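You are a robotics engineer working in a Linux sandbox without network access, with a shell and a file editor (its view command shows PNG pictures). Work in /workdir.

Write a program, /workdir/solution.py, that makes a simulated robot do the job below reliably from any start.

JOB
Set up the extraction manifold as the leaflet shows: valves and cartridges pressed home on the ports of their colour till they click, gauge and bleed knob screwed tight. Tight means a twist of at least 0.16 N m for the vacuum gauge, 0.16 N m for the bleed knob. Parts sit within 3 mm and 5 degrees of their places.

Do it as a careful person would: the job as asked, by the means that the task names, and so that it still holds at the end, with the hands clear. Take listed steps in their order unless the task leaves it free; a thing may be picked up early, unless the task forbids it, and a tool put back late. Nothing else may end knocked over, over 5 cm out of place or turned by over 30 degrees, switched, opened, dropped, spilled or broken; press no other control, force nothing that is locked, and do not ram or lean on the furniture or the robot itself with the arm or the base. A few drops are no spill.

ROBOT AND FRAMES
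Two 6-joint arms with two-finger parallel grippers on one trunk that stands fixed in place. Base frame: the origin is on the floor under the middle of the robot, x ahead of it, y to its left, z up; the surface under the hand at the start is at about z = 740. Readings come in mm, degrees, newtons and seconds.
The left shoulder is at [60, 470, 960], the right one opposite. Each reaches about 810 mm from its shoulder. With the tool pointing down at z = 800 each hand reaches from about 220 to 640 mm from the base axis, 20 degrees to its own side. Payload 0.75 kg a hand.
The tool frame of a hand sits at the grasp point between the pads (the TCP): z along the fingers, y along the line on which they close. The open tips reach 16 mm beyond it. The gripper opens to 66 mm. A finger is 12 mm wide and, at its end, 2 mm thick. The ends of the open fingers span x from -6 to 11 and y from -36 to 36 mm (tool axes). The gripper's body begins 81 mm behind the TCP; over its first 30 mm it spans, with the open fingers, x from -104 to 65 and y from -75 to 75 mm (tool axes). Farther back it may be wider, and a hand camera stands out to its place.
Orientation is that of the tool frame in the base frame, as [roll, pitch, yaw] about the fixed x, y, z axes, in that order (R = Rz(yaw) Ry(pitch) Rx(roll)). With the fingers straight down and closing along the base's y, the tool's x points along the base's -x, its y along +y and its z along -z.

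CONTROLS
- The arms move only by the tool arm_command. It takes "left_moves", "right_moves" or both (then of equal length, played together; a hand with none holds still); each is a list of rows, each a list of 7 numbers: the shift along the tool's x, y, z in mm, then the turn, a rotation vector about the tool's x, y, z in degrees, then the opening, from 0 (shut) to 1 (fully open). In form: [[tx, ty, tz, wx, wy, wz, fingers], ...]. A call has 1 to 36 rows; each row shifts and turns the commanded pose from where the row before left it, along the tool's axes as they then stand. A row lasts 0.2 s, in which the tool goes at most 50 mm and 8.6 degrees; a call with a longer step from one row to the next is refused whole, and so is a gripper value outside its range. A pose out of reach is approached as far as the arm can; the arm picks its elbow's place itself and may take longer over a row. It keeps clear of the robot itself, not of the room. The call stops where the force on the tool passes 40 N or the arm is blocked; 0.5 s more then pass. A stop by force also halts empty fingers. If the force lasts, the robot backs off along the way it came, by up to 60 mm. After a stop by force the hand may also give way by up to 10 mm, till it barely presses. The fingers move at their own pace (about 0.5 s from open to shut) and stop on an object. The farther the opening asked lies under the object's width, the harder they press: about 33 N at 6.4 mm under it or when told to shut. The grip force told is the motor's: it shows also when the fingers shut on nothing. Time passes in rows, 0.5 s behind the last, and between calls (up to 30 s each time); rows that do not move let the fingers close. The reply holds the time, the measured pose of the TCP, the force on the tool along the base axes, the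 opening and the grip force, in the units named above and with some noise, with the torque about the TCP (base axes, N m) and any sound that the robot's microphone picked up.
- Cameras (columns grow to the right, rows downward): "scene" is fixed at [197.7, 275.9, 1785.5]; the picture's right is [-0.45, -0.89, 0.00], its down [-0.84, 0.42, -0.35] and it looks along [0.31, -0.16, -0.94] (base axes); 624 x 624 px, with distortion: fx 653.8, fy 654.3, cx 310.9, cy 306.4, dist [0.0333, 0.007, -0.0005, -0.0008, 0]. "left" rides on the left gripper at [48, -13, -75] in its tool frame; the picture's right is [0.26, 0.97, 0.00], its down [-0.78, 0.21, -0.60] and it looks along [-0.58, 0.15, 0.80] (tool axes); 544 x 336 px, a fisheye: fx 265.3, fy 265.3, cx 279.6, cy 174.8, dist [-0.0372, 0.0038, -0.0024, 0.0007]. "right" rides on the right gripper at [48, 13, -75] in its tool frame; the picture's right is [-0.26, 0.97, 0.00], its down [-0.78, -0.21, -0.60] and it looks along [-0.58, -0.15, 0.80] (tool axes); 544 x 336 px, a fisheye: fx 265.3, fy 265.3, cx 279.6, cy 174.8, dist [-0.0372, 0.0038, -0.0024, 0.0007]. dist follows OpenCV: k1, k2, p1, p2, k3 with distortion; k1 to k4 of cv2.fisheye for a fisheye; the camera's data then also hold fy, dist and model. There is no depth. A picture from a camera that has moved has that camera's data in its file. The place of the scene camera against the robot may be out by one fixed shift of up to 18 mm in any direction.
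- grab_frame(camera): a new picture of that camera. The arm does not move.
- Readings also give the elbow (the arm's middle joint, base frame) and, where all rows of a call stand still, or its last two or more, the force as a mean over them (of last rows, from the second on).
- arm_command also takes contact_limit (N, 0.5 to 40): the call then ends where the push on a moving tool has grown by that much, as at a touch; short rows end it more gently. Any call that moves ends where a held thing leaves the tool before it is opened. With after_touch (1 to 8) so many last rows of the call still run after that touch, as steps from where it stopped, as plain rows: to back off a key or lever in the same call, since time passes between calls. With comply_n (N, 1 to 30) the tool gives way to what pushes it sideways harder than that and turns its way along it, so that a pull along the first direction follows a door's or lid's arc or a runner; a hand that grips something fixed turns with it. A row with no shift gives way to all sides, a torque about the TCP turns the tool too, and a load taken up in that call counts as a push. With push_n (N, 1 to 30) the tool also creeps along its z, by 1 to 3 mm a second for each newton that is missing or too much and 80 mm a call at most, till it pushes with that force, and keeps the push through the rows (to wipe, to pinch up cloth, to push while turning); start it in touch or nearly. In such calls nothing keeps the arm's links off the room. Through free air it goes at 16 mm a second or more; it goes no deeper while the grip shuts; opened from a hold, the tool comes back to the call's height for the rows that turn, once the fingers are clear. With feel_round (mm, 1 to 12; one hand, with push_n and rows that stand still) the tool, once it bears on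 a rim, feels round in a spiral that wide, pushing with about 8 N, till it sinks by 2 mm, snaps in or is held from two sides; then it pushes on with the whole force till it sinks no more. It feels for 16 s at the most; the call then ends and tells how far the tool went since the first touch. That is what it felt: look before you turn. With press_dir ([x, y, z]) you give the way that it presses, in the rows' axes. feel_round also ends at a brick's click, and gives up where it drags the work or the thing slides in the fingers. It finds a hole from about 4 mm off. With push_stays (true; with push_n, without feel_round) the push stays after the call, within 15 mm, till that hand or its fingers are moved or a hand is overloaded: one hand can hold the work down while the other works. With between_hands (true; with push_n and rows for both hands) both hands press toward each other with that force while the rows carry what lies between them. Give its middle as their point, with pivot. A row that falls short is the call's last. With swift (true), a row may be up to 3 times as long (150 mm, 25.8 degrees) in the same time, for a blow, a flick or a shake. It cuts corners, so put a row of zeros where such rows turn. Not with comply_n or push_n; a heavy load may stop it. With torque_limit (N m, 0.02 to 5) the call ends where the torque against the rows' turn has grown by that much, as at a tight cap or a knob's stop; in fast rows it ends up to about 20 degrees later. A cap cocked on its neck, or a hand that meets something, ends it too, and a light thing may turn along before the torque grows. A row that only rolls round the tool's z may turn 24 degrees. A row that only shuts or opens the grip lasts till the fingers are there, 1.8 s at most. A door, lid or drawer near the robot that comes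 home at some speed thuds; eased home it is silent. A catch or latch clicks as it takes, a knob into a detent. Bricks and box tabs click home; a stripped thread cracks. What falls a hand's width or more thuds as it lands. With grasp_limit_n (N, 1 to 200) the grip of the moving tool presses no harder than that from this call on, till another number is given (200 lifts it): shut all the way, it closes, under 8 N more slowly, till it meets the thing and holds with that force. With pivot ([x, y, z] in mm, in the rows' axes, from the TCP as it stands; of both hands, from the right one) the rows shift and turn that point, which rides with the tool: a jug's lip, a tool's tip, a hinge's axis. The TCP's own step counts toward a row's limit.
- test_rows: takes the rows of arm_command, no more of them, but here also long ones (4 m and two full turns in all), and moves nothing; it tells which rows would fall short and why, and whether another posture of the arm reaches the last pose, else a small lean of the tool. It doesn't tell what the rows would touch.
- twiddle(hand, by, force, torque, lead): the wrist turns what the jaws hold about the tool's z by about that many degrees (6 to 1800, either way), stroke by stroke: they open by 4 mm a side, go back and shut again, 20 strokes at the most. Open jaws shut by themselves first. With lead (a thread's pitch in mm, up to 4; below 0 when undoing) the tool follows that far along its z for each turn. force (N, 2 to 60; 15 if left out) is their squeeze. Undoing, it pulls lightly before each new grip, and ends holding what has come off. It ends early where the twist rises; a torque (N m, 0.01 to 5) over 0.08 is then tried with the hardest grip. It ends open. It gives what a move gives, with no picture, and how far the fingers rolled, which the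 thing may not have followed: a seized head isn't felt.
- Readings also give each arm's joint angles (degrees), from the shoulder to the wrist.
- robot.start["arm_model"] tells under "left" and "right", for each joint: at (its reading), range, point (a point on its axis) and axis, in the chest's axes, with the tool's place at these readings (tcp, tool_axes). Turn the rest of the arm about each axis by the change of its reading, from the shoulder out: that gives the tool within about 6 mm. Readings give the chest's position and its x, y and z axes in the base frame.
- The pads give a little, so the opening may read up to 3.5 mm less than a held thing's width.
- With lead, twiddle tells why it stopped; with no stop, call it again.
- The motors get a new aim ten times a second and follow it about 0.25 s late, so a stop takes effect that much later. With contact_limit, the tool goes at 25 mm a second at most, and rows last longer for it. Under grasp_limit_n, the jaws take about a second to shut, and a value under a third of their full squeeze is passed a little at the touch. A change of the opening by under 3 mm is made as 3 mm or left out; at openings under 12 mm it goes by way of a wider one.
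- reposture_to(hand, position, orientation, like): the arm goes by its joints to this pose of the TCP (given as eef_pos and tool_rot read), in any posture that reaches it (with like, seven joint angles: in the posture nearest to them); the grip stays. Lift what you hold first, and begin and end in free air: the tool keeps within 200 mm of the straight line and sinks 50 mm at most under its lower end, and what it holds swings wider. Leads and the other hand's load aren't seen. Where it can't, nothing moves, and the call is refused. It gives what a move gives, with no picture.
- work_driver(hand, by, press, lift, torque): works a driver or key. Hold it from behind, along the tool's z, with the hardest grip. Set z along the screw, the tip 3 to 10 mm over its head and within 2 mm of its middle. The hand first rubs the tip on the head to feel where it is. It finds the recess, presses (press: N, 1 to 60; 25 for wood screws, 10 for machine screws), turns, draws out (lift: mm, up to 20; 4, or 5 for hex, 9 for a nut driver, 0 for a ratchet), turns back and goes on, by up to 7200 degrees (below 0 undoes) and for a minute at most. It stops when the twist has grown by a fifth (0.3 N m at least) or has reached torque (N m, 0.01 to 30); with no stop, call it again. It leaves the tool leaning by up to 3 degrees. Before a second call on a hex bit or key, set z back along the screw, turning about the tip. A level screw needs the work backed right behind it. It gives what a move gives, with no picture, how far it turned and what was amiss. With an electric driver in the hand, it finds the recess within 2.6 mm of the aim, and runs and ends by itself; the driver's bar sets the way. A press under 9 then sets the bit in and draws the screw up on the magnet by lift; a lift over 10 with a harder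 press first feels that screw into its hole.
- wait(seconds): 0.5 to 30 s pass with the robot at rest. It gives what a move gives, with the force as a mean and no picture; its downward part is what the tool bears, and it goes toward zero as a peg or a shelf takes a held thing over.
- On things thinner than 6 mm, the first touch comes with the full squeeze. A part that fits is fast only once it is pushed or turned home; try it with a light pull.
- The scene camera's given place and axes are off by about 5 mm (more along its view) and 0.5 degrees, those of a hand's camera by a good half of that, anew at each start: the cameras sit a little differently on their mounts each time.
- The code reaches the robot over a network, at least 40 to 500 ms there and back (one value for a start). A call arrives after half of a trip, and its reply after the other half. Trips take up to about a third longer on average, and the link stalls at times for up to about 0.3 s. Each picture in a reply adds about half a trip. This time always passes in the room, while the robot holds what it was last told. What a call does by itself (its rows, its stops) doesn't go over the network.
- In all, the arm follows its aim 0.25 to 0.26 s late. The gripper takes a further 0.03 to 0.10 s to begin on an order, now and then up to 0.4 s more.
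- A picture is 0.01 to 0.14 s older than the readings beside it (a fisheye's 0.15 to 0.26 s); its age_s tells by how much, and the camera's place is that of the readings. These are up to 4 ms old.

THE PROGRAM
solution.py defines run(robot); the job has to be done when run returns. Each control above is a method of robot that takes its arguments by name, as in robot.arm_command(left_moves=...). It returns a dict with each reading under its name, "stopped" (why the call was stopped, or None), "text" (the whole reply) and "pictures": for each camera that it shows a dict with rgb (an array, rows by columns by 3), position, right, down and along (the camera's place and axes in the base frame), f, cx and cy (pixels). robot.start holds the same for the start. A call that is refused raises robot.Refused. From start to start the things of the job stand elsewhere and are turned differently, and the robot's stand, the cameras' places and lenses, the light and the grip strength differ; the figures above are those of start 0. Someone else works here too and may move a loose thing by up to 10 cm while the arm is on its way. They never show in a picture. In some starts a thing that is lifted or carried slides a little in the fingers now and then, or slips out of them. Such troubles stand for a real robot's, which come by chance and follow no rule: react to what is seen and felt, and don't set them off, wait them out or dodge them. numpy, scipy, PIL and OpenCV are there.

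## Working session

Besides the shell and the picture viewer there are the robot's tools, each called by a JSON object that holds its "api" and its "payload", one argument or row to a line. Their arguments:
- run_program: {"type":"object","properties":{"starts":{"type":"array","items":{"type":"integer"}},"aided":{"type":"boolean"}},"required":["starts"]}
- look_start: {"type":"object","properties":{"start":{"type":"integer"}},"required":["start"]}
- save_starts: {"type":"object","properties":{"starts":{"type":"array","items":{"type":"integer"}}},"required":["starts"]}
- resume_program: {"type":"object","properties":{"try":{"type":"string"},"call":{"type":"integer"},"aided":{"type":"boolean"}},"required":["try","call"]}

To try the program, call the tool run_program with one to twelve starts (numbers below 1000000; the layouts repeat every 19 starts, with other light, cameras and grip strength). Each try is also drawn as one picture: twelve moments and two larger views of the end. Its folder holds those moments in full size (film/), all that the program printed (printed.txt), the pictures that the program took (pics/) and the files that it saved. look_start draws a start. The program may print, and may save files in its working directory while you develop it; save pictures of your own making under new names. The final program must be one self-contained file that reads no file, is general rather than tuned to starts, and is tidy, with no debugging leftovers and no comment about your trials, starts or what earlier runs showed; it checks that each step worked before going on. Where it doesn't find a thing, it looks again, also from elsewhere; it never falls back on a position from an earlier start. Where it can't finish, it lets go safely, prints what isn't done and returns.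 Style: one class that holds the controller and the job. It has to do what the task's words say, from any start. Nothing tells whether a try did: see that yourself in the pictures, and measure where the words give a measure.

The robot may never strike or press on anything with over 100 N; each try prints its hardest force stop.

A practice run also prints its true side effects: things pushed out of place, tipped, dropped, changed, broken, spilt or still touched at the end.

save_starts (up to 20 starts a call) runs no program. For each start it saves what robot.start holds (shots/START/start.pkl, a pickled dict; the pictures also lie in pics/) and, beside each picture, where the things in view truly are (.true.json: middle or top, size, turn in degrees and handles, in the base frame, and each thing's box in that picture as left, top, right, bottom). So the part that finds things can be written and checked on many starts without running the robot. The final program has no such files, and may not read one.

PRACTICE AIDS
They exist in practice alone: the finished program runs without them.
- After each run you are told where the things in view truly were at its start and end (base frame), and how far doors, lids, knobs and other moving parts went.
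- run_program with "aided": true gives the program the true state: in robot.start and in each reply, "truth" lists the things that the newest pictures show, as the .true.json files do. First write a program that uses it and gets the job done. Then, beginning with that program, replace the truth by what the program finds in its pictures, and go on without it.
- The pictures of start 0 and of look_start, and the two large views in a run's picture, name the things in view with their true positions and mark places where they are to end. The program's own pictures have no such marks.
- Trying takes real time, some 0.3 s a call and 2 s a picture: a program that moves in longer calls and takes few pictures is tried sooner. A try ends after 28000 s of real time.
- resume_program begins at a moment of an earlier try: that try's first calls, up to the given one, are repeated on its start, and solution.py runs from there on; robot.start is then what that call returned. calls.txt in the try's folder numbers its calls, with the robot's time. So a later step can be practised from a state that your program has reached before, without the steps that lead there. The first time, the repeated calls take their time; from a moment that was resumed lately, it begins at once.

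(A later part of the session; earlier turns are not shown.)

View /workdir/v/a.png

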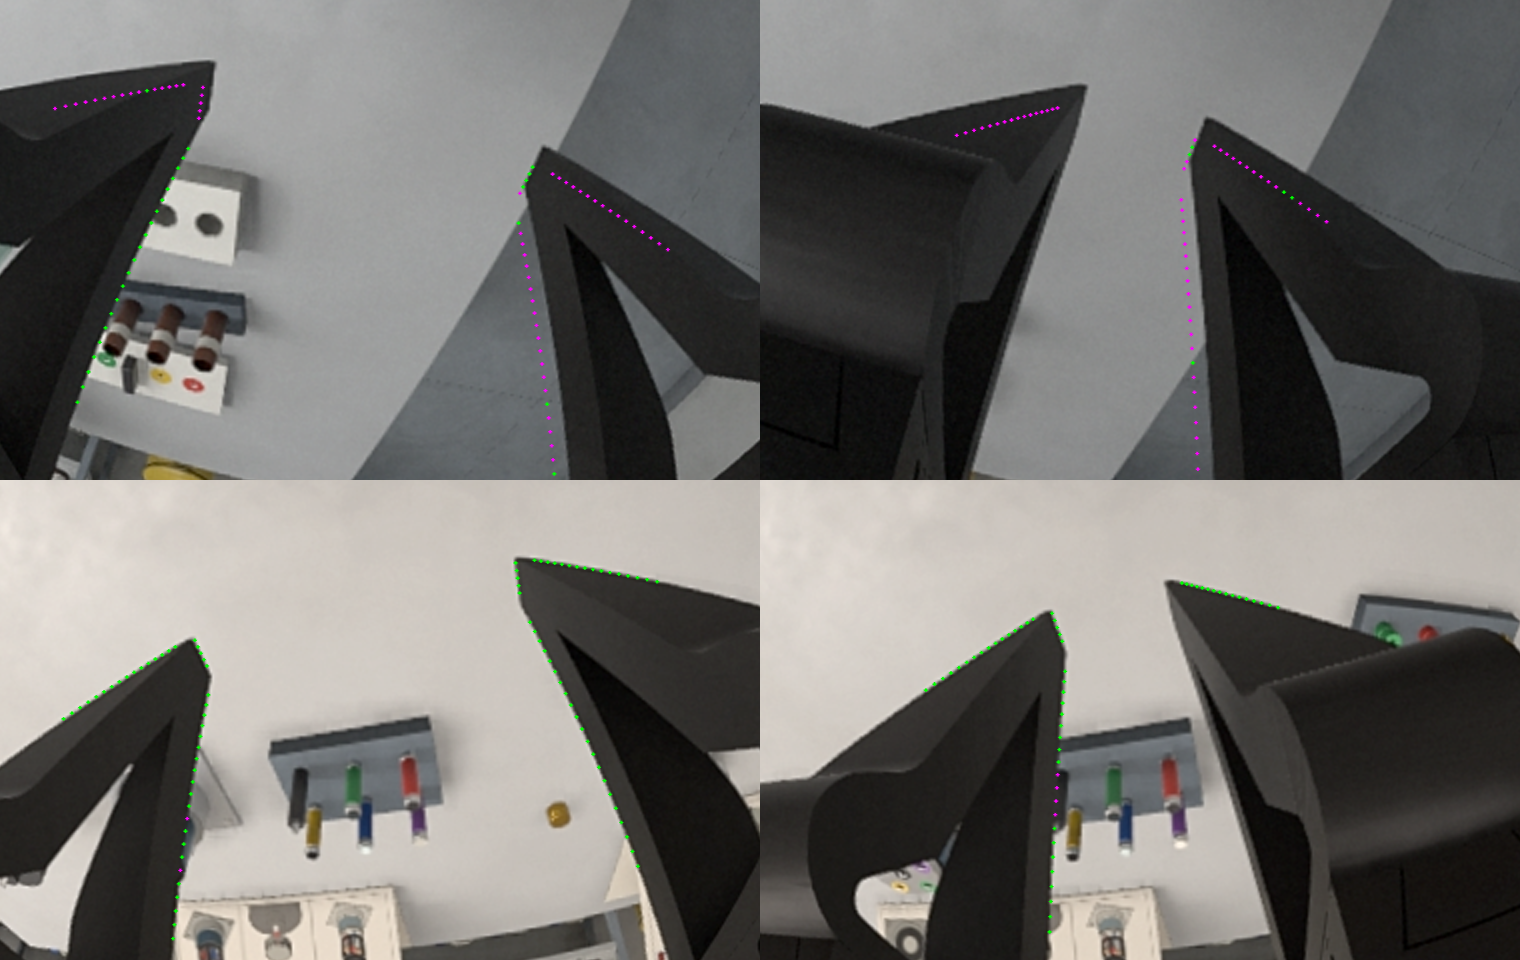

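```bash
cd /workdir && ls -la && cat p_geom.py p_cam.py
```

```text
total 96
drwxr-xr-x  7 agent agent  4096 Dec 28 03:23 .
drwxr-xr-x 22 root  root   4096 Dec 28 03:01 ..
-rw-r--r--  1 agent agent  2352 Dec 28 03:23 ba.py
-rw-r--r--  1 agent agent  3450 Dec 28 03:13 dv.py
-rw-r--r--  1 agent agent  3807 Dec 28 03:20 m_dev.py
-rw-r--r--  1 agent agent  2789 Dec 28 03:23 mounts.pkl
-rw-r--r--  1 agent agent  3030 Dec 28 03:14 p_cam.py
-rw-r--r--  1 agent agent 10041 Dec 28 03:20 p_fit.py
-rw-r--r--  1 agent agent  2025 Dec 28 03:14 p_geom.py
drwxr-xr-x  2 agent agent  4096 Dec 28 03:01 pics
drwxr-xr-x 13 agent agent  4096 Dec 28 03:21 runs
drwxr-xr-x 21 agent agent  4096 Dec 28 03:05 shots
-rw-r--r--  1 agent agent  4288 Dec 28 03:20 solution.py
drwxr-xr-x  3 agent agent  4096 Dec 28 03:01 start0
-rw-r--r--  1 agent agent  1911 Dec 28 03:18 t1.py
-rw-r--r--  1 agent agent   830 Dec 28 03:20 t2.py
-rw-r--r--  1 agent agent  1961 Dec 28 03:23 t3.py
-rw-r--r--  1 agent agent  1466 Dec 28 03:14 t_ortho.py
drwxr-xr-x  2 agent agent  4096 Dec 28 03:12 v
-rw-r--r--  1 agent agent   610 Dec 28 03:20 vz.py
-rw-r--r--  1 agent agent  2280 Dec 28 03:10 xbase.py
import cv2
import numpy as np
from scipy.spatial.transform import Rotation

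UP = np.array([0.0, 0.0, 1.0])


# ---------------------------------------------------------------- poses (4 x 4, mm)

def unit(v):
    v = np.asarray(v, float)
    return v / np.maximum(np.linalg.norm(v, axis=-1, keepdims=True), 1e-12)


def frame(place=(0, 0, 0), axes=np.eye(3)):
    pose = np.eye(4)
    pose[:3, :3], pose[:3, 3] = axes, place
    return pose


def turn(vector):
    return cv2.Rodrigues(np.asarray(vector, float))[0]


def turn_of(axes):
    return Rotation.from_matrix(axes[:3, :3]).as_rotvec()


def upright(place, yaw=0.0):
    return frame(place, turn(UP * np.radians(yaw)))


def yaw_of(pose):
    return float(np.degrees(np.arctan2(pose[1, 0], pose[0, 0])))


def wrap(angle, period=360.0):
    return (angle + period / 2) % period - period / 2


def inverse(pose):
    return frame(-pose[:3, :3].T @ pose[:3, 3], pose[:3, :3].T)


def carry(pose, points):
    return np.asarray(points, float) @ pose[:3, :3].T + pose[:3, 3]


def shifted(pose, by):
    return frame(by) @ pose


def twisted(pose, twist, about):
    """The pose shifted by twist[:3] and turned by twist[3:] round a point."""
    axes = turn(twist[3:])
    return frame(about + twist[:3] - axes @ about, axes) @ pose


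def gap_between(a, b):
    """The twist that takes pose a to pose b, round a's origin."""
    return np.r_[b[:3, 3] - a[:3, 3], turn_of(b[:3, :3] @ a[:3, :3].T)]


def blend(a, b, share):
    return twisted(a, gap_between(a, b) * share, a[:3, 3])


def tool_pose(place, heading, lean):
    """A tool with a level closing line that leans from straight down toward a heading."""
    heading, lean = np.radians([heading, lean])
    z = np.array([np.sin(lean) * np.cos(heading), np.sin(lean) * np.sin(heading), -np.cos(lean)])
    y = np.array([-np.sin(heading), np.cos(heading), 0.0])
    return frame(place, np.stack([np.cross(y, z), y, z], 1))


def square_up(axes):
    u, _, v = np.linalg.svd(np.asarray(axes, float))
    return u @ v


# ---------------------------------------------------------------- pictures

def make_view(picture):
    """A picture made ready for measuring: lens, given pose and colours with the cast taken out."""
    rgb = picture["rgb"].astype(np.float32)
    light = rgb.mean(2)
    plain = (light > np.percentile(light, 60)) & (np.ptp(rgb, axis=2) < 0.35 * light) & (light < 250)
    grey = np.median(rgb[plain], 0) if plain.sum() > 500 else rgb.mean((0, 1)) + 1
    axes = square_up(np.stack([picture["right"], picture["down"], picture["along"]], 1))
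    return {"image": rgb / grey.astype(np.float32), "rgb": picture["rgb"],
            "pose": frame(picture["position"], axes), "fisheye": picture.get("model") == "fisheye",
            "f": np.array([picture["f"], picture.get("fy", picture["f"])]),
            "centre": np.array([picture["cx"], picture["cy"]]),
            "dist": np.array(picture.get("dist", np.zeros(5)), float),
            "free": np.ones(light.shape, bool)}


def project(view, points):
    """Pixels of points given in the camera's frame."""
    xy, z, k = points[..., :2], points[..., 2:], view["dist"]
    if view["fisheye"]:
        r = np.maximum(np.linalg.norm(xy, axis=-1, keepdims=True), 1e-9)
        a = np.arctan2(r, z)
        a2 = np.minimum(a * a, 2.5)
        flat = xy / r * a * (1 + a2 * (k[0] + a2 * (k[1] + a2 * (k[2] + a2 * k[3]))))
    else:
        p = xy / np.maximum(z, 1e-3)
        x, y = p[..., 0], p[..., 1]
        r2 = np.minimum(x * x + y * y, 3.0)
        flat = p * (1 + r2 * (k[0] + r2 * (k[1] + r2 * k[4])))[..., None] + np.stack(
            [2 * k[2] * x * y + k[3] * (r2 + 2 * x * x), k[2] * (r2 + 2 * y * y) + 2 * k[3] * x * y], -1)
    return flat * view["f"] + view["centre"]


def sight(view, pixels):
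    """Unit rays, in the camera's frame, through pixels."""
    flat = (np.asarray(pixels, float) - view["centre"]) / view["f"]
    guess = flat.copy()
    for _ in range(8):
        if view["fisheye"]:
            a = np.maximum(np.linalg.norm(guess, axis=-1, keepdims=True), 1e-9)
            rays = np.concatenate([guess / a * np.sin(a), np.cos(a)], -1)
        else:
            rays = unit(np.concatenate([guess, np.ones_like(guess[..., :1])], -1))
        guess += flat - (project(view, rays) - view["centre"]) / view["f"]
    return rays


def sample(image, pixels):
    shape = pixels.shape[:-1]
    flat = pixels.reshape(-1, 2).astype(np.float32)
    grid = np.zeros((-(-max(len(flat), 1) // 1024) * 1024, 2), np.float32)
    grid[:len(flat)] = flat
    values = cv2.remap(image, grid.reshape(-1, 1024, 2), None, cv2.INTER_LINEAR, borderMode=cv2.BORDER_REPLICATE)
    return values.reshape(len(grid), -1)[:len(flat)].reshape(shape + image.shape[2:])


def is_free(view, pixels):
    rows, columns = view["free"].shape
    u, v = np.rint(pixels[..., 0]).astype(int), np.rint(pixels[..., 1]).astype(int)
    inside = (u > 1) & (u < columns - 2) & (v > 1) & (v < rows - 2)
    return inside & view["free"][np.clip(v, 0, rows - 1), np.clip(u, 0, columns - 1)]
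```

```bash
cd /workdir && cat p_fit.py
```

```text
# ---------------------------------------------------------------- outlines and their fit to a picture
# An outline is a table of edge points. Columns: place, tangent, outward direction, the normals of two
# faces that must both look at the camera, and the colour step from outside to inside ("tone").

def edge_table(place, tangent, outward, first, second, tone):
    return np.hstack(np.broadcast_arrays(place, unit(tangent), unit(outward), first, second, unit(tone)))


def stroke(a, b, outward, first, second, tone, step=5.0):
    a, b = np.array(a, float), np.array(b, float)
    count = max(2, int(np.linalg.norm(b - a) / step + 0.37))
    return edge_table(a + np.outer((np.arange(count) + 0.5) / count, b - a), b - a, outward, first, second, tone)


def level_edge(out, side):
    """Outward direction and facing normals of a level edge: any (0), near the camera (1) or far from it (-1)."""
    return (out - 3 * UP, out, out) if side > 0 else (out - side * UP, UP, -out if side else UP)


def circle(x, y, z, radius, tone, side=0, count=24):
    a = (np.arange(count) + 0.5) * 2 * np.pi / count
    out = np.stack([np.cos(a), np.sin(a), 0 * a], 1)
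    return edge_table(out * radius + [x, y, z], np.cross(UP, out), *level_edge(out, side), tone)


def oblong(x0, x1, y0, y1, z, tone, side=0, step=5.0):
    corners = np.array([[x0, y0, z], [x1, y0, z], [x1, y1, z], [x0, y1, z]], float)
    return np.vstack([stroke(a, b, *level_edge(unit(np.cross(b - a, UP)), side), tone, step)
                      for a, b in zip(corners, np.roll(corners, -1, 0))])


def posts(x0, x1, y0, y1, z0, z1, tone, step=5.0):
    """The upright edges of a box, where they are part of its silhouette."""
    parts = []
    for x, nx in ((x0, np.array([-1.0, 0, 0])), (x1, np.array([1.0, 0, 0]))):
        for y, ny in ((y0, np.array([0, -1.0, 0])), (y1, np.array([0, 1.0, 0]))):
            parts += [stroke([x, y, z0], [x, y, z1], nx + ny, s * nx, -s * ny, tone, step) for s in (1, -1)]
    return np.vstack(parts)


def shape(edges, walls=(), boxes=(), drums=()):
    """Fixed edges, round walls (x, y, radius, z0, z1, tone) and the solids that hide edges."""
    return {"edges": np.vstack(edges), "walls": list(walls), "boxes": list(boxes), "drums": list(drums)}


def hidden(model, eye, points):
    """Which points lie behind one of the model's solids."""
    way = points - eye
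    way = np.where(np.abs(way) < 1e-6, 1e-6, way)
    end = 1 - 1.0 / np.linalg.norm(way, axis=1)
    behind = np.zeros(len(points), bool)
    for box in model["boxes"]:
        low, high = (np.array(box[0::2]) + 0.2 - eye) / way, (np.array(box[1::2]) - 0.2 - eye) / way
        behind |= np.minimum(low, high).max(1).clip(0) < np.minimum(np.maximum(low, high).min(1), end)
    for x, y, radius, z0, z1 in model["drums"]:
        off = eye[:2] - [x, y]
        a, b = (way[:, :2] ** 2).sum(1), way[:, :2] @ off
        root = np.sqrt(np.maximum(b * b - a * (off @ off - (radius - 0.3) ** 2), 0))
        low, high = (z0 + 0.2 - eye[2]) / way[:, 2], (z1 - 0.2 - eye[2]) / way[:, 2]
        enter = np.maximum((-b - root) / a, np.minimum(low, high)).clip(0)
        behind |= enter < np.minimum(np.minimum((-b + root) / a, np.maximum(low, high)), end)
    return behind


def visible_edges(model, eye):
    parts = [model["edges"]]
    for x, y, radius, z0, z1, tone in model["walls"]:
        off = eye[:2] - [x, y]
        distance = np.linalg.norm(off)
        if distance > 1.3 * radius:
            for sign in (1, -1):
                a = np.arctan2(off[1], off[0]) + sign * np.arccos(radius / distance)
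                out = np.array([np.cos(a), np.sin(a), 0])
                foot, face = out * radius + [x, y, 0], np.append(unit(off), 0)
                parts.append(stroke(foot + UP * z0, foot + UP * z1, out, face, face, tone, 2.5))
    table = np.vstack(parts)
    to_eye = unit(eye - table[:, :3])
    table = table[((to_eye * table[:, 9:12]).sum(1) > 0.02) & ((to_eye * table[:, 12:15]).sum(1) > 0.02)]
    return table[~hidden(model, eye, table[:, :3])]


def draw_outline(view, model, pose):
    """The edges that the view should show: their table, pixels and outward directions in the picture."""
    to_camera = inverse(view["pose"]) @ pose
    table = visible_edges(model, inverse(to_camera)[:3, 3])
    pixels, along, out = (project(view, carry(to_camera, table[:, :3] + 0.2 * way))
                          for way in (0, table[:, 3:6], table[:, 6:9]))
    normal = unit((along - pixels)[:, ::-1] * [1, -1])
    normal *= np.sign((normal * (out - pixels)).sum(1))[:, None]
    keep = is_free(view, pixels)
    return table[keep], pixels[keep], normal[keep]


def find_edges(view, pixels, normal, tone, window):
    """How far along each normal the nearest strong step of the wanted tone lies, and if there is one."""
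    steps = np.arange(-window - 1.5, window + 1.6, 0.5)
    line = pixels[:, None] + steps[:, None] * normal[:, None]
    across = normal[:, None, ::-1] * [1, -1]
    level = np.einsum("nkc,nc->nk", sum(sample(view["image"], line + s * across) for s in (-1, 0, 1)) / 3, tone)
    drop = level[:, :-4] - level[:, 4:]
    mid, at = drop[:, 1:-1], steps[3:-3]
    peak = (mid >= drop[:, :-2]) & (mid >= drop[:, 2:]) & (mid > 0.035) & is_free(view, line[:, 3:-3])
    merit = np.where(peak, np.sqrt(np.abs(mid)) * np.exp(-(at / (window + 0.5)) ** 2), 0)
    best, rows = merit.argmax(1), np.arange(len(pixels))
    before, top, after = drop[rows, best], drop[rows, best + 1], drop[rows, best + 2]
    return at[best] + 0.25 * (after - before) / np.maximum(2 * top - before - after, 1e-6), merit.max(1) > 0


def pixel_rates(view, pose, points):
    """Change of each point's pixel for a twist of the pose round its origin (n x 2 x 6)."""
    to_camera, world = inverse(view["pose"]), carry(pose, points)
    pixels = project(view, carry(to_camera, world))
    slide = np.stack([project(view, carry(to_camera, world + 0.05 * way)) - pixels for way in np.eye(3)], 2) / 0.05
    return np.concatenate([slide, np.cross((world - pose[:3, 3])[:, None], slide)], 2)


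def doubt(shift, turn_degrees, lever=(0, 0, 0)):
    """Covariance of a twist: shifts in mm, and turns round a point that lies `lever` from the origin."""
    spread = np.diag(np.r_[np.broadcast_to(shift, 3), np.radians(np.broadcast_to(turn_degrees, 3))])
    spread[:3, 3:] = np.cross(lever, spread[3:, 3:].T).T
    return spread @ spread.T + 1e-10 * np.eye(6)


def search(view, model, guesses, radius):
    """Slides each guess's outline over the picture; gives (score, guess, pixel shift), best first."""
    slopes, results, pad = view.setdefault("slopes", {}), [], 96
    radius = min(int(radius), pad)
    for guess in guesses:
        table, pixels, normal = draw_outline(view, model, guess)
        if len(table) < 8:
            continue
        total = np.zeros((2 * radius + 1, 2 * radius + 1), np.float32)
        chosen = np.linspace(0, len(table) - 1, min(len(table), 160)).astype(int)
        for i in chosen:
            tone = tuple(table[i, 15:])
            if tone not in slopes:
                level = cv2.GaussianBlur(view["image"] @ np.float32(tone), (0, 0), 1.1)
                dy, dx = np.gradient(level)
                weight = view["free"] / (np.hypot(dx, dy) + 0.012)
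                slopes[tone] = np.pad(dx * weight, pad), np.pad(dy * weight, pad)
            u, v = np.rint(pixels[i]).astype(int) + pad
            part = np.s_[v - radius:v + radius + 1, u - radius:u + radius + 1]
            agree = np.maximum(slopes[tone][0][part] * np.float32(-normal[i, 0])
                               - slopes[tone][1][part] * np.float32(normal[i, 1]), 0)
            total += agree * agree * agree
        v, u = np.unravel_index(total.argmax(), total.shape)
        results.append((total[v, u] / (len(chosen) + 6), guess, np.array([u, v], float) - radius))
    return sorted(results, key=lambda result: -result[0])


def fit(view, model, guess, prior, shift=None, windows=(6, 4, 3, 2, 1.5, 1.5)):
    """Fits a pose to the picture's edges. Gives the pose, its covariance and the share of edges found."""
    pose, hold = guess, np.linalg.inv(prior)
    result = {"pose": guess, "doubt": prior, "share": 0.0, "count": 0, "weight": np.zeros((6, 6))}
    if shift is not None:
        table, pixels, _ = draw_outline(view, model, guess)
        for _ in range(3):
            rates = pixel_rates(view, pose, table[:, :3]).reshape(-1, 6) * (0.6 / np.sqrt(len(table) + 1))
            miss = (pixels + shift - project(view, carry(inverse(view["pose"]) @ pose, table[:, :3]))).ravel()
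            pull = rates.T @ miss * (0.6 / np.sqrt(len(table) + 1)) + hold @ gap_between(pose, guess)
            pose = twisted(pose, np.linalg.solve(rates.T @ rates + hold, pull), pose[:3, 3])
    for window in windows:
        table, pixels, normal = draw_outline(view, model, pose)
        if len(table) < 8:
            return result
        miss, found = find_edges(view, pixels, normal, table[:, 15:], window)
        rates = np.einsum("nk,nkj->nj", normal, pixel_rates(view, pose, table[:, :3]))
        back, step = gap_between(pose, guess), np.zeros(6)
        for scale in (window / 2, window / 3, window / 4):
            weight = found / (1 + ((miss - rates @ step) / max(scale, 0.5)) ** 2) ** 2 / max(scale, 0.9) ** 2
            evidence = rates.T @ (rates * weight[:, None])
            step = np.linalg.solve(evidence + hold, rates.T @ (weight * miss) + hold @ back)
        pose = twisted(pose, step, pose[:3, 3])
    good = found & (np.abs(miss - rates @ step) < 1.0)
    return {"pose": pose, "doubt": np.linalg.inv(evidence + hold), "share": good.mean(), "count": int(good.sum()),
            "weight": evidence}


def locate(view, model, guesses, prior, radius, tries=3):
    """Coarse search, then the best fit among the best candidates."""
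    fits = [fit(view, model, guess, prior, shift) for _, guess, shift in search(view, model, guesses, radius)[:tries]]
    return max(fits, key=lambda one: one["count"] * one["share"], default=None)
```

```bash
cd /workdir && cat dv.py xbase.py m_dev.py ba.py t3.py vz.py
```

```text
import numpy as np, cv2, pickle, json, glob
from scipy.spatial.transform import Rotation as Rot
from PIL import Image
np.set_printoptions(precision=2,suppress=True,linewidth=160)
def load_pic(path):
    d=json.load(open(path[:-4]+'.json'))
    for k in('position','right','down','along','dist'): d[k]=np.array(d[k],float)
    d['rgb']=np.array(Image.open(path).convert('RGB'))
    return d
def camR(p):
    R=np.stack([p['right'],p['down'],p['along']],1); u,_,v=np.linalg.svd(R); return u@v
def K(p): return np.array([[p['f'],0,p['cx']],[0,p['fy'],p['cy']],[0,0,1]])
def proj(p,X):
    X=np.atleast_2d(X); c=(X-p['position'])@camR(p)
    if p['model']=='fisheye':
        r=np.hypot(c[:,0],c[:,1]); th=np.arctan2(r,c[:,2]); k=p['dist']
        td=th*(1+k[0]*th**2+k[1]*th**4+k[2]*th**6+k[3]*th**8)
        s=td/np.maximum(r,1e-9)
        return np.stack([p['f']*c[:,0]*s+p['cx'],p['fy']*c[:,1]*s+p['cy']],1)
    return cv2.projectPoints(c,np.zeros(3),np.zeros(3),K(p),p['dist'])[0][:,0]
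def ray(p,uv):
    uv=np.atleast_2d(np.array(uv,float))
    if p['model']=='fisheye':
        x=(uv[:,0]-p['cx'])/p['f']; y=(uv[:,1]-p['cy'])/p['fy']; td=np.hypot(x,y); th=td.copy(); k=p['dist']
        for _ in range(20): th=td/(1+k[0]*th**2+k[1]*th**4+k[2]*th**6+k[3]*th**8)
        s=np.sin(th)/np.maximum(td,1e-9); d=np.stack([x*s,y*s,np.cos(th)],1)
    else:
        n=cv2.undistortPoints(uv[:,None],K(p),p['dist'])[:,0]; d=np.c_[n,np.ones(len(n))]; d/=np.linalg.norm(d,axis=1)[:,None]
    return d@camR(p).T
def onz(p,uv,z):
    d=ray(p,uv); return p['position']+d*((z-p['position'][2])/d[:,2])[:,None]
def ortho(p,z,x0,x1,y0,y1,s=1.0):
    xs=np.arange(x1,x0,-1/s); ys=np.arange(y1,y0,-1/s)
    X,Y=np.meshgrid(xs,ys,indexing='ij')
    uv=proj(p,np.c_[X.ravel(),Y.ravel(),np.full(X.size,z)]).reshape(*X.shape,2).astype(np.float32)
    return cv2.remap(p['rgb'],uv[...,0],uv[...,1],cv2.INTER_CUBIC)
def start(s): return pickle.load(open(f'shots/{s}/start.pkl','rb'))
def sheet(ims,cols,path,scale=1):
    ims=[cv2.resize(i,None,fx=scale,fy=scale,interpolation=cv2.INTER_CUBIC) if scale!=1 else i for i in ims]
    h=max(i.shape[0] for i in ims); w=max(i.shape[1] for i in ims)
    W=np.zeros((h*((len(ims)+cols-1)//cols),w*cols,3),np.uint8)
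    for k,i in enumerate(ims):
        if i.ndim==2: i=np.dstack([i]*3)
        W[(k//cols)*h:(k//cols)*h+i.shape[0],(k%cols)*w:(k%cols)*w+i.shape[1]]=i
    Image.fromarray(W).save(path)
def rpy(a): return Rot.from_euler('xyz',a,degrees=True).as_matrix()
J6=[0,1,3,4,5,6]
class Kin:
    def __init__(s,m):
        s.at=np.radians(m['at'])[J6]; s.pt=np.array(m['point'])[J6]+[0,0,960]; a=np.array(m['axis'])[J6]; s.ax=a/np.linalg.norm(a,axis=1)[:,None]
        s.tcp=np.array(m['tcp'])+[0,0,960]; u,_,v=np.linalg.svd(np.array(m['tool_axes']).T); s.R=u@v
    def fk(s,q,full=False):
        R=np.eye(3); t=np.zeros(3); A=[];P=[]
        for i in range(6):
            A.append(R@s.ax[i]); P.append(R@s.pt[i]+t)
            Ri=Rot.from_rotvec(s.ax[i]*(q[i]-s.at[i])).as_matrix()
            t=t+R@(s.pt[i]-Ri@s.pt[i]); R=R@Ri
        p=R@s.tcp+t; A=np.array(A);P=np.array(P)
        J=np.vstack([np.cross(A,p-P).T,A.T])
        return (p,R@s.R,J,A,P) if full else (p,R@s.R,J)
    def ik(s,p,R,q):
        q=q.copy()
        for _ in range(30):
            pp,RR,J=s.fk(q); e=np.r_[p-pp,Rot.from_matrix(R@RR.T).as_rotvec()]
            q+=np.linalg.solve(J,e)
            if np.abs(e).max()<1e-7: break
        return q
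import numpy as np, pickle, time
from scipy.spatial.transform import Rotation as Rot
np.set_printoptions(precision=2,suppress=True,linewidth=200)
def rpy(a): return Rot.from_euler('xyz',a,degrees=True).as_matrix()
SH={'left':np.array([60,470,960.]),'right':np.array([60,-470,960.])}
def ori(az,t):
    az,t=np.radians([az,t])
    z=np.array([np.sin(t)*np.cos(az),np.sin(t)*np.sin(az),-np.cos(t)]); y=np.array([-np.sin(az),np.cos(az),0])
    return np.stack([np.cross(y,z),y,z],1)
class X:
    def __init__(s,robot):
        s.robot=robot; s.log=[]; s.r=robot.start
        s.cmd={h:[np.array(robot.start[h+'_eef_pos']),rpy(robot.start[h+'_tool_rot'])] for h in('left','right')}
        s.g={'left':1.,'right':1.}
    def move(s,h,p,R=None,g=None,tag='',step=35,hold=0,quiet=False,**kw):
        p0,R0=s.cmd[h]
        if R is None: R=R0
        if g is None: g=s.g[h]
        s.g[h]=g
        p=np.array(p,float)
        assert np.linalg.norm(p-199.7*R[:,2]-SH[h])<600,(tag,np.linalg.norm(p-199.7*R[:,2]-SH[h]))
        rv=Rot.from_matrix(R0.T@R).as_rotvec(degrees=True)
        n=int(max(1,np.ceil(np.linalg.norm(p-p0)/step),np.ceil(np.linalg.norm(rv)/7)))
        rows=[];Rc=R0
        for i in range(n):
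            rows.append([*(Rc.T@(p-p0)/n),*(rv/n),g])
            Rc=Rc@Rot.from_rotvec(rv/n,degrees=True).as_matrix()
        rows+=[[0]*6+[g]]*hold
        r=s.robot.arm_command(**{h+'_moves':[[float(x) for x in q] for q in rows]},**kw)
        s.cmd[h]=[p,R]; s.r=r
        e=np.array(r[h+'_eef_pos'])-p
        er=Rot.from_matrix(rpy(r[h+'_tool_rot'])@R.T).as_rotvec(degrees=True)
        if not quiet: print(tag,h,'t',r['time'],'pos',r[h+'_eef_pos'],'err',e.round(1),er.round(1),'F',r[h+'_contact_force'],r[h+'_wrist_torque'],'q',r[h+'_joint angles'],'gap',r[h+'_finger_gap'],r['stopped'],s.extra(r))
        s.log.append(dict(tag=tag,h=h,p=p,R=R,r=r))
        return r
    def extra(s,r):
        return [l for l in r['text'].split('\n') if not l.startswith(('left_','right_','time','chest','left joints','right joints'))]
    def shot(s,c,tag=''):
        r=s.robot.grab_frame(camera=c)
        s.log.append(dict(tag=tag,cam=c,pic=r['pictures'][c],r=s.r,truth=r.get('truth')))
        return r['pictures'][c]
    def save(s): pickle.dump(s.log,open('log.pkl','wb'))
LIGHT, DARK = (1, 1, 1), (-1, -1, -1)
HUES = {"red": (1, -0.55, -0.45), "yellow": (0.55, 0.35, -0.9), "green": (-0.9, 0.85, 0.05), "blue": (-0.7, -0.25, 0.95)}
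ON_WHITE = {"red": (-0.3, -1, -1), "yellow": (-0.1, -0.35, -1), "green": (-1, -0.5, -0.85), "blue": (-1, -0.7, -0.15)}
G=dict(lid_z=14,disc=13.5,p1=35,p2=75,lid_t=8,hx=6,hy=24,lid_h=40,ring=3.8,
 rack_z=22,hole=11.6,hole_d=1,post=5,head=8,head_z=66,
 vial_r=11,stand_x=92,stand_y=22,stand_z=14,vp=46,lab0=42,lab1=60,
 tx=110,ty=50,tz=110,tw=7,tt=4,bx1=170,by=53,bz=50,sx=140,sy0=-33,sy1=33,sr0=4,sr1=5,sz=60,
 trx=92,tr0=-47,tr1=47,trz=16,valve_r=8.5,valve_z=40,sock=3.6,cr=7.8,fl=10.5,cz=84,cl0=42,cl1=68,cin=6.3,
 gr=22,gz=33,gd=19.5,gz0=10,kr=13,kz=19)
def lid_m(g):
    z=g['lid_z']; xs=[-g['p2'],-g['p1'],g['p1'],g['p2']]
    e=[oblong(-111,111,-51,51,z,LIGHT)]
    for x,c in zip(xs,('red','yellow','green','blue')):
        e+=[circle(x,0,z,g['disc'],ON_WHITE[c]),circle(x,0,z,g['ring'],-np.array(ON_WHITE[c]),count=10)]
    b=(-g['hx'],g['hx'],-g['hy'],g['hy'])
    e+=[oblong(*b,g['lid_h'],DARK,-1),oblong(*b,z,DARK,1),posts(*b,z,g['lid_h'],DARK)]
    return shape(e,boxes=[(*b,z,g['lid_h'])])
def rack_m(g):
    z=g['rack_z']; xs=[-g['p2'],-g['p1'],g['p1'],g['p2']]
    e=[oblong(-98,98,-38,38,z,LIGHT)]+[circle(x,0,z-g['hole_d'],g['hole'],DARK) for x in xs]
    e+=[circle(0,0,82,g['head'],LIGHT,count=12)]
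    return shape(e,drums=[(0,0,g['post']+1,z,82),(0,0,g['head'],g['head_z'],82)])
def stand_m(g):
    xs=np.array([-1.5,-.5,.5,1.5])*g['vp']; r=g['vial_r']; b=(-g['stand_x'],g['stand_x'],-g['stand_y'],g['stand_y']); z=g['stand_z']
    e=[oblong(*b,z,DARK,-1),oblong(*b,0,DARK,1),oblong(*b,z,LIGHT,1),posts(*b,0,z,DARK)]; w=[]
    for x in xs:
        e+=[circle(x,0,78,r,DARK,-1),circle(x,0,g['lab0'],r,LIGHT,1),circle(x,0,g['lab1'],r,DARK,1)]
        w+=[(x,0,r,g['lab1'],78,DARK),(x,0,r,z+8,g['lab0'],DARK)]
    return shape(e,w,drums=[(x,0,r,z,78) for x in xs])
def tank_m(g):
    tx,ty,tz,w=g['tx'],g['ty'],g['tz'],g['tw']; t=g['tt']
    b=(tx,g['bx1'],-g['by'],g['by'])
    e=[oblong(-tx,tx,-ty,ty,tz,DARK,-1),oblong(-tx,tx,-ty,ty,tz-t,DARK,1),oblong(-tx+w,tx-w,-ty+w,ty-w,tz,LIGHT,1),oblong(-tx+w,tx-w,-ty+w,ty-w,tz-t,LIGHT,-1)]
    e+=[oblong(*b,g['bz'],DARK,-1),oblong(*b,0,DARK,1),posts(*b,0,g['bz'],DARK)]; ws=[]
    for y,r in((g['sy0'],g['sr0']),(g['sy1'],g['sr1'])):
        e+=[circle(g['sx'],y,g['sz'],r,HUES['yellow'],-1,count=14),circle(g['sx'],y,g['bz'],r,HUES['yellow'],1,count=14)]; ws+=[(g['sx'],y,r,g['bz'],g['sz'],HUES['yellow'])]
    return shape(e,ws,boxes=[(*b,0,g['bz'])])
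def tray_m(g):
    xs=np.array([-1.5,-.5,.5,1.5])*g['vp']; b=(-g['trx'],g['trx'],g['tr0'],g['tr1']); z=g['trz']
    e=[oblong(*b,z,DARK,-1),oblong(*b,0,DARK,1),oblong(*b,z,LIGHT,1),posts(*b,0,z,DARK)]; w=[]; d=[]
    for x,c in zip(xs,('yellow','blue','red','green')):
        r=g['valve_r']; e+=[circle(x,-25,g['valve_z'],r,HUES[c],-1,count=20),circle(x,-25,g['valve_z'],r,LIGHT,1,count=20),circle(x,-25,g['valve_z'],g['sock'],DARK,count=8),circle(x,-25,g.get('vb',z),r,HUES[c],1,count=20)]
        w+=[(x,-25,r,z,g['valve_z'],HUES[c])]; d+=[(x,-25,r,z,g['valve_z'])]
    for x,c in zip(xs,('green','red','blue','yellow')):
        r=g['cr']; e+=[circle(x,25,g['cz'],g['fl'],LIGHT),circle(x,25,g['cz'],g['cin'],DARK,count=16),circle(x,25,g['cl0'],r,HUES[c],1,count=16),circle(x,25,g['cl1'],r,-np.array(HUES[c]),1,count=16)]
        w+=[(x,25,r,g['cl0'],g['cl1'],HUES[c])]; d+=[(x,25,r,z,g['cz']),(x,25,g['fl'],g['cz']-2,g['cz'])]
    return shape(e,w,drums=d)
def gauge_m(g):
    return shape([circle(0,0,g['gz'],g['gd'],LIGHT,count=40),circle(0,0,g['gz'],2,DARK,count=6)])
def knob_m(g):
    y=HUES['yellow']; r=g['kr']
    return shape([circle(0,0,g['kz'],r,y,-1,count=32),circle(0,0,0,r,y,1,count=32)],[(0,0,r,0,g['kz'],y)])
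exec(open('p_geom.py').read()+open('p_cam.py').read()+open('p_fit.py').read()+open('m_dev.py').read()+open('vz.py').read())
def all_edges(model,eye):
    parts=[model['edges']]
    for x,y,radius,z0,z1,tone in model['walls']:
        off=eye[:2]-[x,y]; distance=np.linalg.norm(off)
        if distance>1.6*radius:
            for sign in(1,-1):
                a=np.arctan2(off[1],off[0])+sign*np.arccos(radius/distance); out=np.array([np.cos(a),np.sin(a),0])
                foot,face=out*radius+[x,y,0],np.append(unit(off),0)
                parts.append(stroke(foot+UP*z0,foot+UP*z1,out,face,face,tone,2.5))
    return np.vstack(parts)
def terms(view,models,pose,window,eps=1e-3):
    """models[0] nominal, others perturbed by eps; returns miss, weight, d/dobjtwist, d/dgeom"""
    tc=inverse(view['pose'])@pose; eye=inverse(tc)[:3,3]
    t=all_edges(models[0],eye); te=unit(eye-t[:,:3])
    k=((te*t[:,9:12]).sum(1)>.02)&((te*t[:,12:15]).sum(1)>.02)&~hidden(models[0],eye,t[:,:3])
    px,al,ou=(project(view,carry(tc,t[:,:3]+.2*w)) for w in(0,t[:,3:6],t[:,6:9]))
    n=unit((al-px)[:,::-1]*[1,-1]); n*=np.sign((n*(ou-px)).sum(1))[:,None]
    k&=is_free(view,px)
    if k.sum()<5: return None
    miss,found=find_edges(view,px[k],n[k],t[k,15:],window)
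    J=np.einsum('nk,nkj->nj',n[k],pixel_rates(view,pose,t[k,:3]))
    Jg=np.zeros((k.sum(),len(models)-1))
    for i,m in enumerate(models[1:]):
        if m is None: continue
        t2=all_edges(m,eye)
        if len(t2)==len(t): Jg[:,i]=((project(view,carry(tc,t2[k,:3]))-px[k])*n[k]).sum(1)/eps
    w=found/(1+(miss/max(window/2.5,.6))**2)**2
    return miss,w,J,Jg,(found&(np.abs(miss)<1)).mean()
def adj(a,b):
    """twist about a -> twist about b"""
    M=np.eye(6); M[:3,3:]=np.cross(np.eye(3),b-a).T; return M
def rpyT(r,h): return frame(r[h+'_eef_pos'],rpy(r[h+'_tool_rot']))
def finger_m(g,gap):
    e=[]
    for s in(1,-1):
        P=lambda x,y,z: np.array([x,s*(gap/2+y),z])
        A=P(g['ax'],g['ay'],g['tipz']); B=P(g['bx'],g['ay'],g['tipz']); any_=np.array([1,0,-1.])
        inn=np.array([0,-s,0.1])
        e.append(stroke(A,B,[0,-s,1],inn,inn,DARK,1.5))
        e.append(stroke(P(g['b1x'],g['b1y'],14),P(g['b2x'],g['b2y'],-36),[-1,-s,0],inn,inn,DARK,2.5))
        e.append(stroke(P(g['a1x'],g['a1y'],15),P(g['a2x'],g['a2y'],-14),[1,s,1],any_,any_,DARK,2.))
    return shape(e)
exec(open('ba.py').read())
g=dict(ax=8.7,bx=.5,ay=0,tipz=17.8,b1x=-1,b1y=.4,b2x=-21,b2y=5.5,a1x=9.2,a1y=2,a2x=15,a2y=13)
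groups=[]
for s in(1,2,3,5,8,9,12,16):
    L=pickle.load(open(f'runs/005_start{s}/log.pkl','rb'))
    for h in('left','right'):
        vs=[]
        for l in L:
            if l.get('cam')==h and l['tag'] in('g','back'):
                v=make_view(l['pic']); m=inverse(rpyT(l['r'],h))@v['pose']; vs.append((v,l['r'][h+'_finger_gap']))
        groups.append(dict(s=s,h=h,vs=vs,given=m,mount=m.copy()))
keys=list(g); g0=dict(g)
for win in(8,8,6,5,4,3,3,2,2,1.5,1.5):
    n=len(keys)+6*len(groups); H=np.zeros((n,n)); b=np.zeros(n); sh=[]
    for i,k in enumerate(keys): H[i,i]+=1/9; b[i]+=(g0[k]-g[k])/9
    for j,G_ in enumerate(groups):
        sl=np.arange(len(keys)+6*j,len(keys)+6*j+6); Pi=np.linalg.inv(doubt(1.5,.25))*10
        H[np.ix_(sl,sl)]+=Pi; b[sl]+=Pi@gap_between(G_['mount'],G_['given'])
        for v,gap in G_['vs']:
            v['pose']=G_['mount']
            ms=[finger_m(g,gap)]+[finger_m({**g,k:g[k]+1e-3},gap) for k in keys]
            miss,w,J,Jg,s_=terms(v,ms,np.eye(4),win); sh.append(s_)
            A=np.hstack([Jg,-J@adj(G_['mount'][:3,3],np.zeros(3))]); ix=np.r_[np.arange(len(keys)),sl]
            H[np.ix_(ix,ix)]+=A.T@(A*w[:,None]); b[ix]+=A.T@(w*miss)
    d=np.linalg.solve(H,b)
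    for i,k in enumerate(keys): g[k]+=d[i]
    for j,G_ in enumerate(groups): G_['mount']=twisted(G_['mount'],d[len(keys)+6*j:][:6],G_['mount'][:3,3])
print(np.mean(sh),{k:round(float(v),2) for k,v in g.items()})
for G_ in groups:
    d=gap_between(G_['given'],G_['mount']); print(G_['s'],G_['h'],G_['given'][:3,3],G_['mount'][:3,3],d[:3],np.degrees(d[3:]))
pickle.dump({(G_['s'],G_['h']):G_['mount'] for G_ in groups},open('mounts.pkl','wb'))
ims=[]
for G_ in groups[:2]:
    for v,gap in G_['vs'][:2]: v['pose']=G_['mount']; ims.append(overlay(v,[(finger_m(g,gap),np.eye(4))],2,(100,60,480,300)))
sheet(ims,2,'v/a.png')
from dv import *
def overlay(view,items,scale=2,crop=None):
    im=cv2.resize((255*(view['rgb']/255.)**.8).astype(np.uint8),None,fx=scale,fy=scale,interpolation=cv2.INTER_CUBIC)
    for model,pose in items:
        t,px,n=draw_outline(view,model,pose)
        if not len(t): continue
        miss,found=find_edges(view,px,n,t[:,15:],1.5)
        for p,m,f in zip(px,miss,found):
            cv2.circle(im,tuple(np.rint(((p+.5)*scale-.5)*16).astype(int)),20,(0,255,0) if f and abs(m)<1 else (255,0,255),-1,cv2.LINE_AA,4)
    if crop: im=im[crop[1]*scale:crop[3]*scale,crop[0]*scale:crop[2]*scale]
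    return im
```

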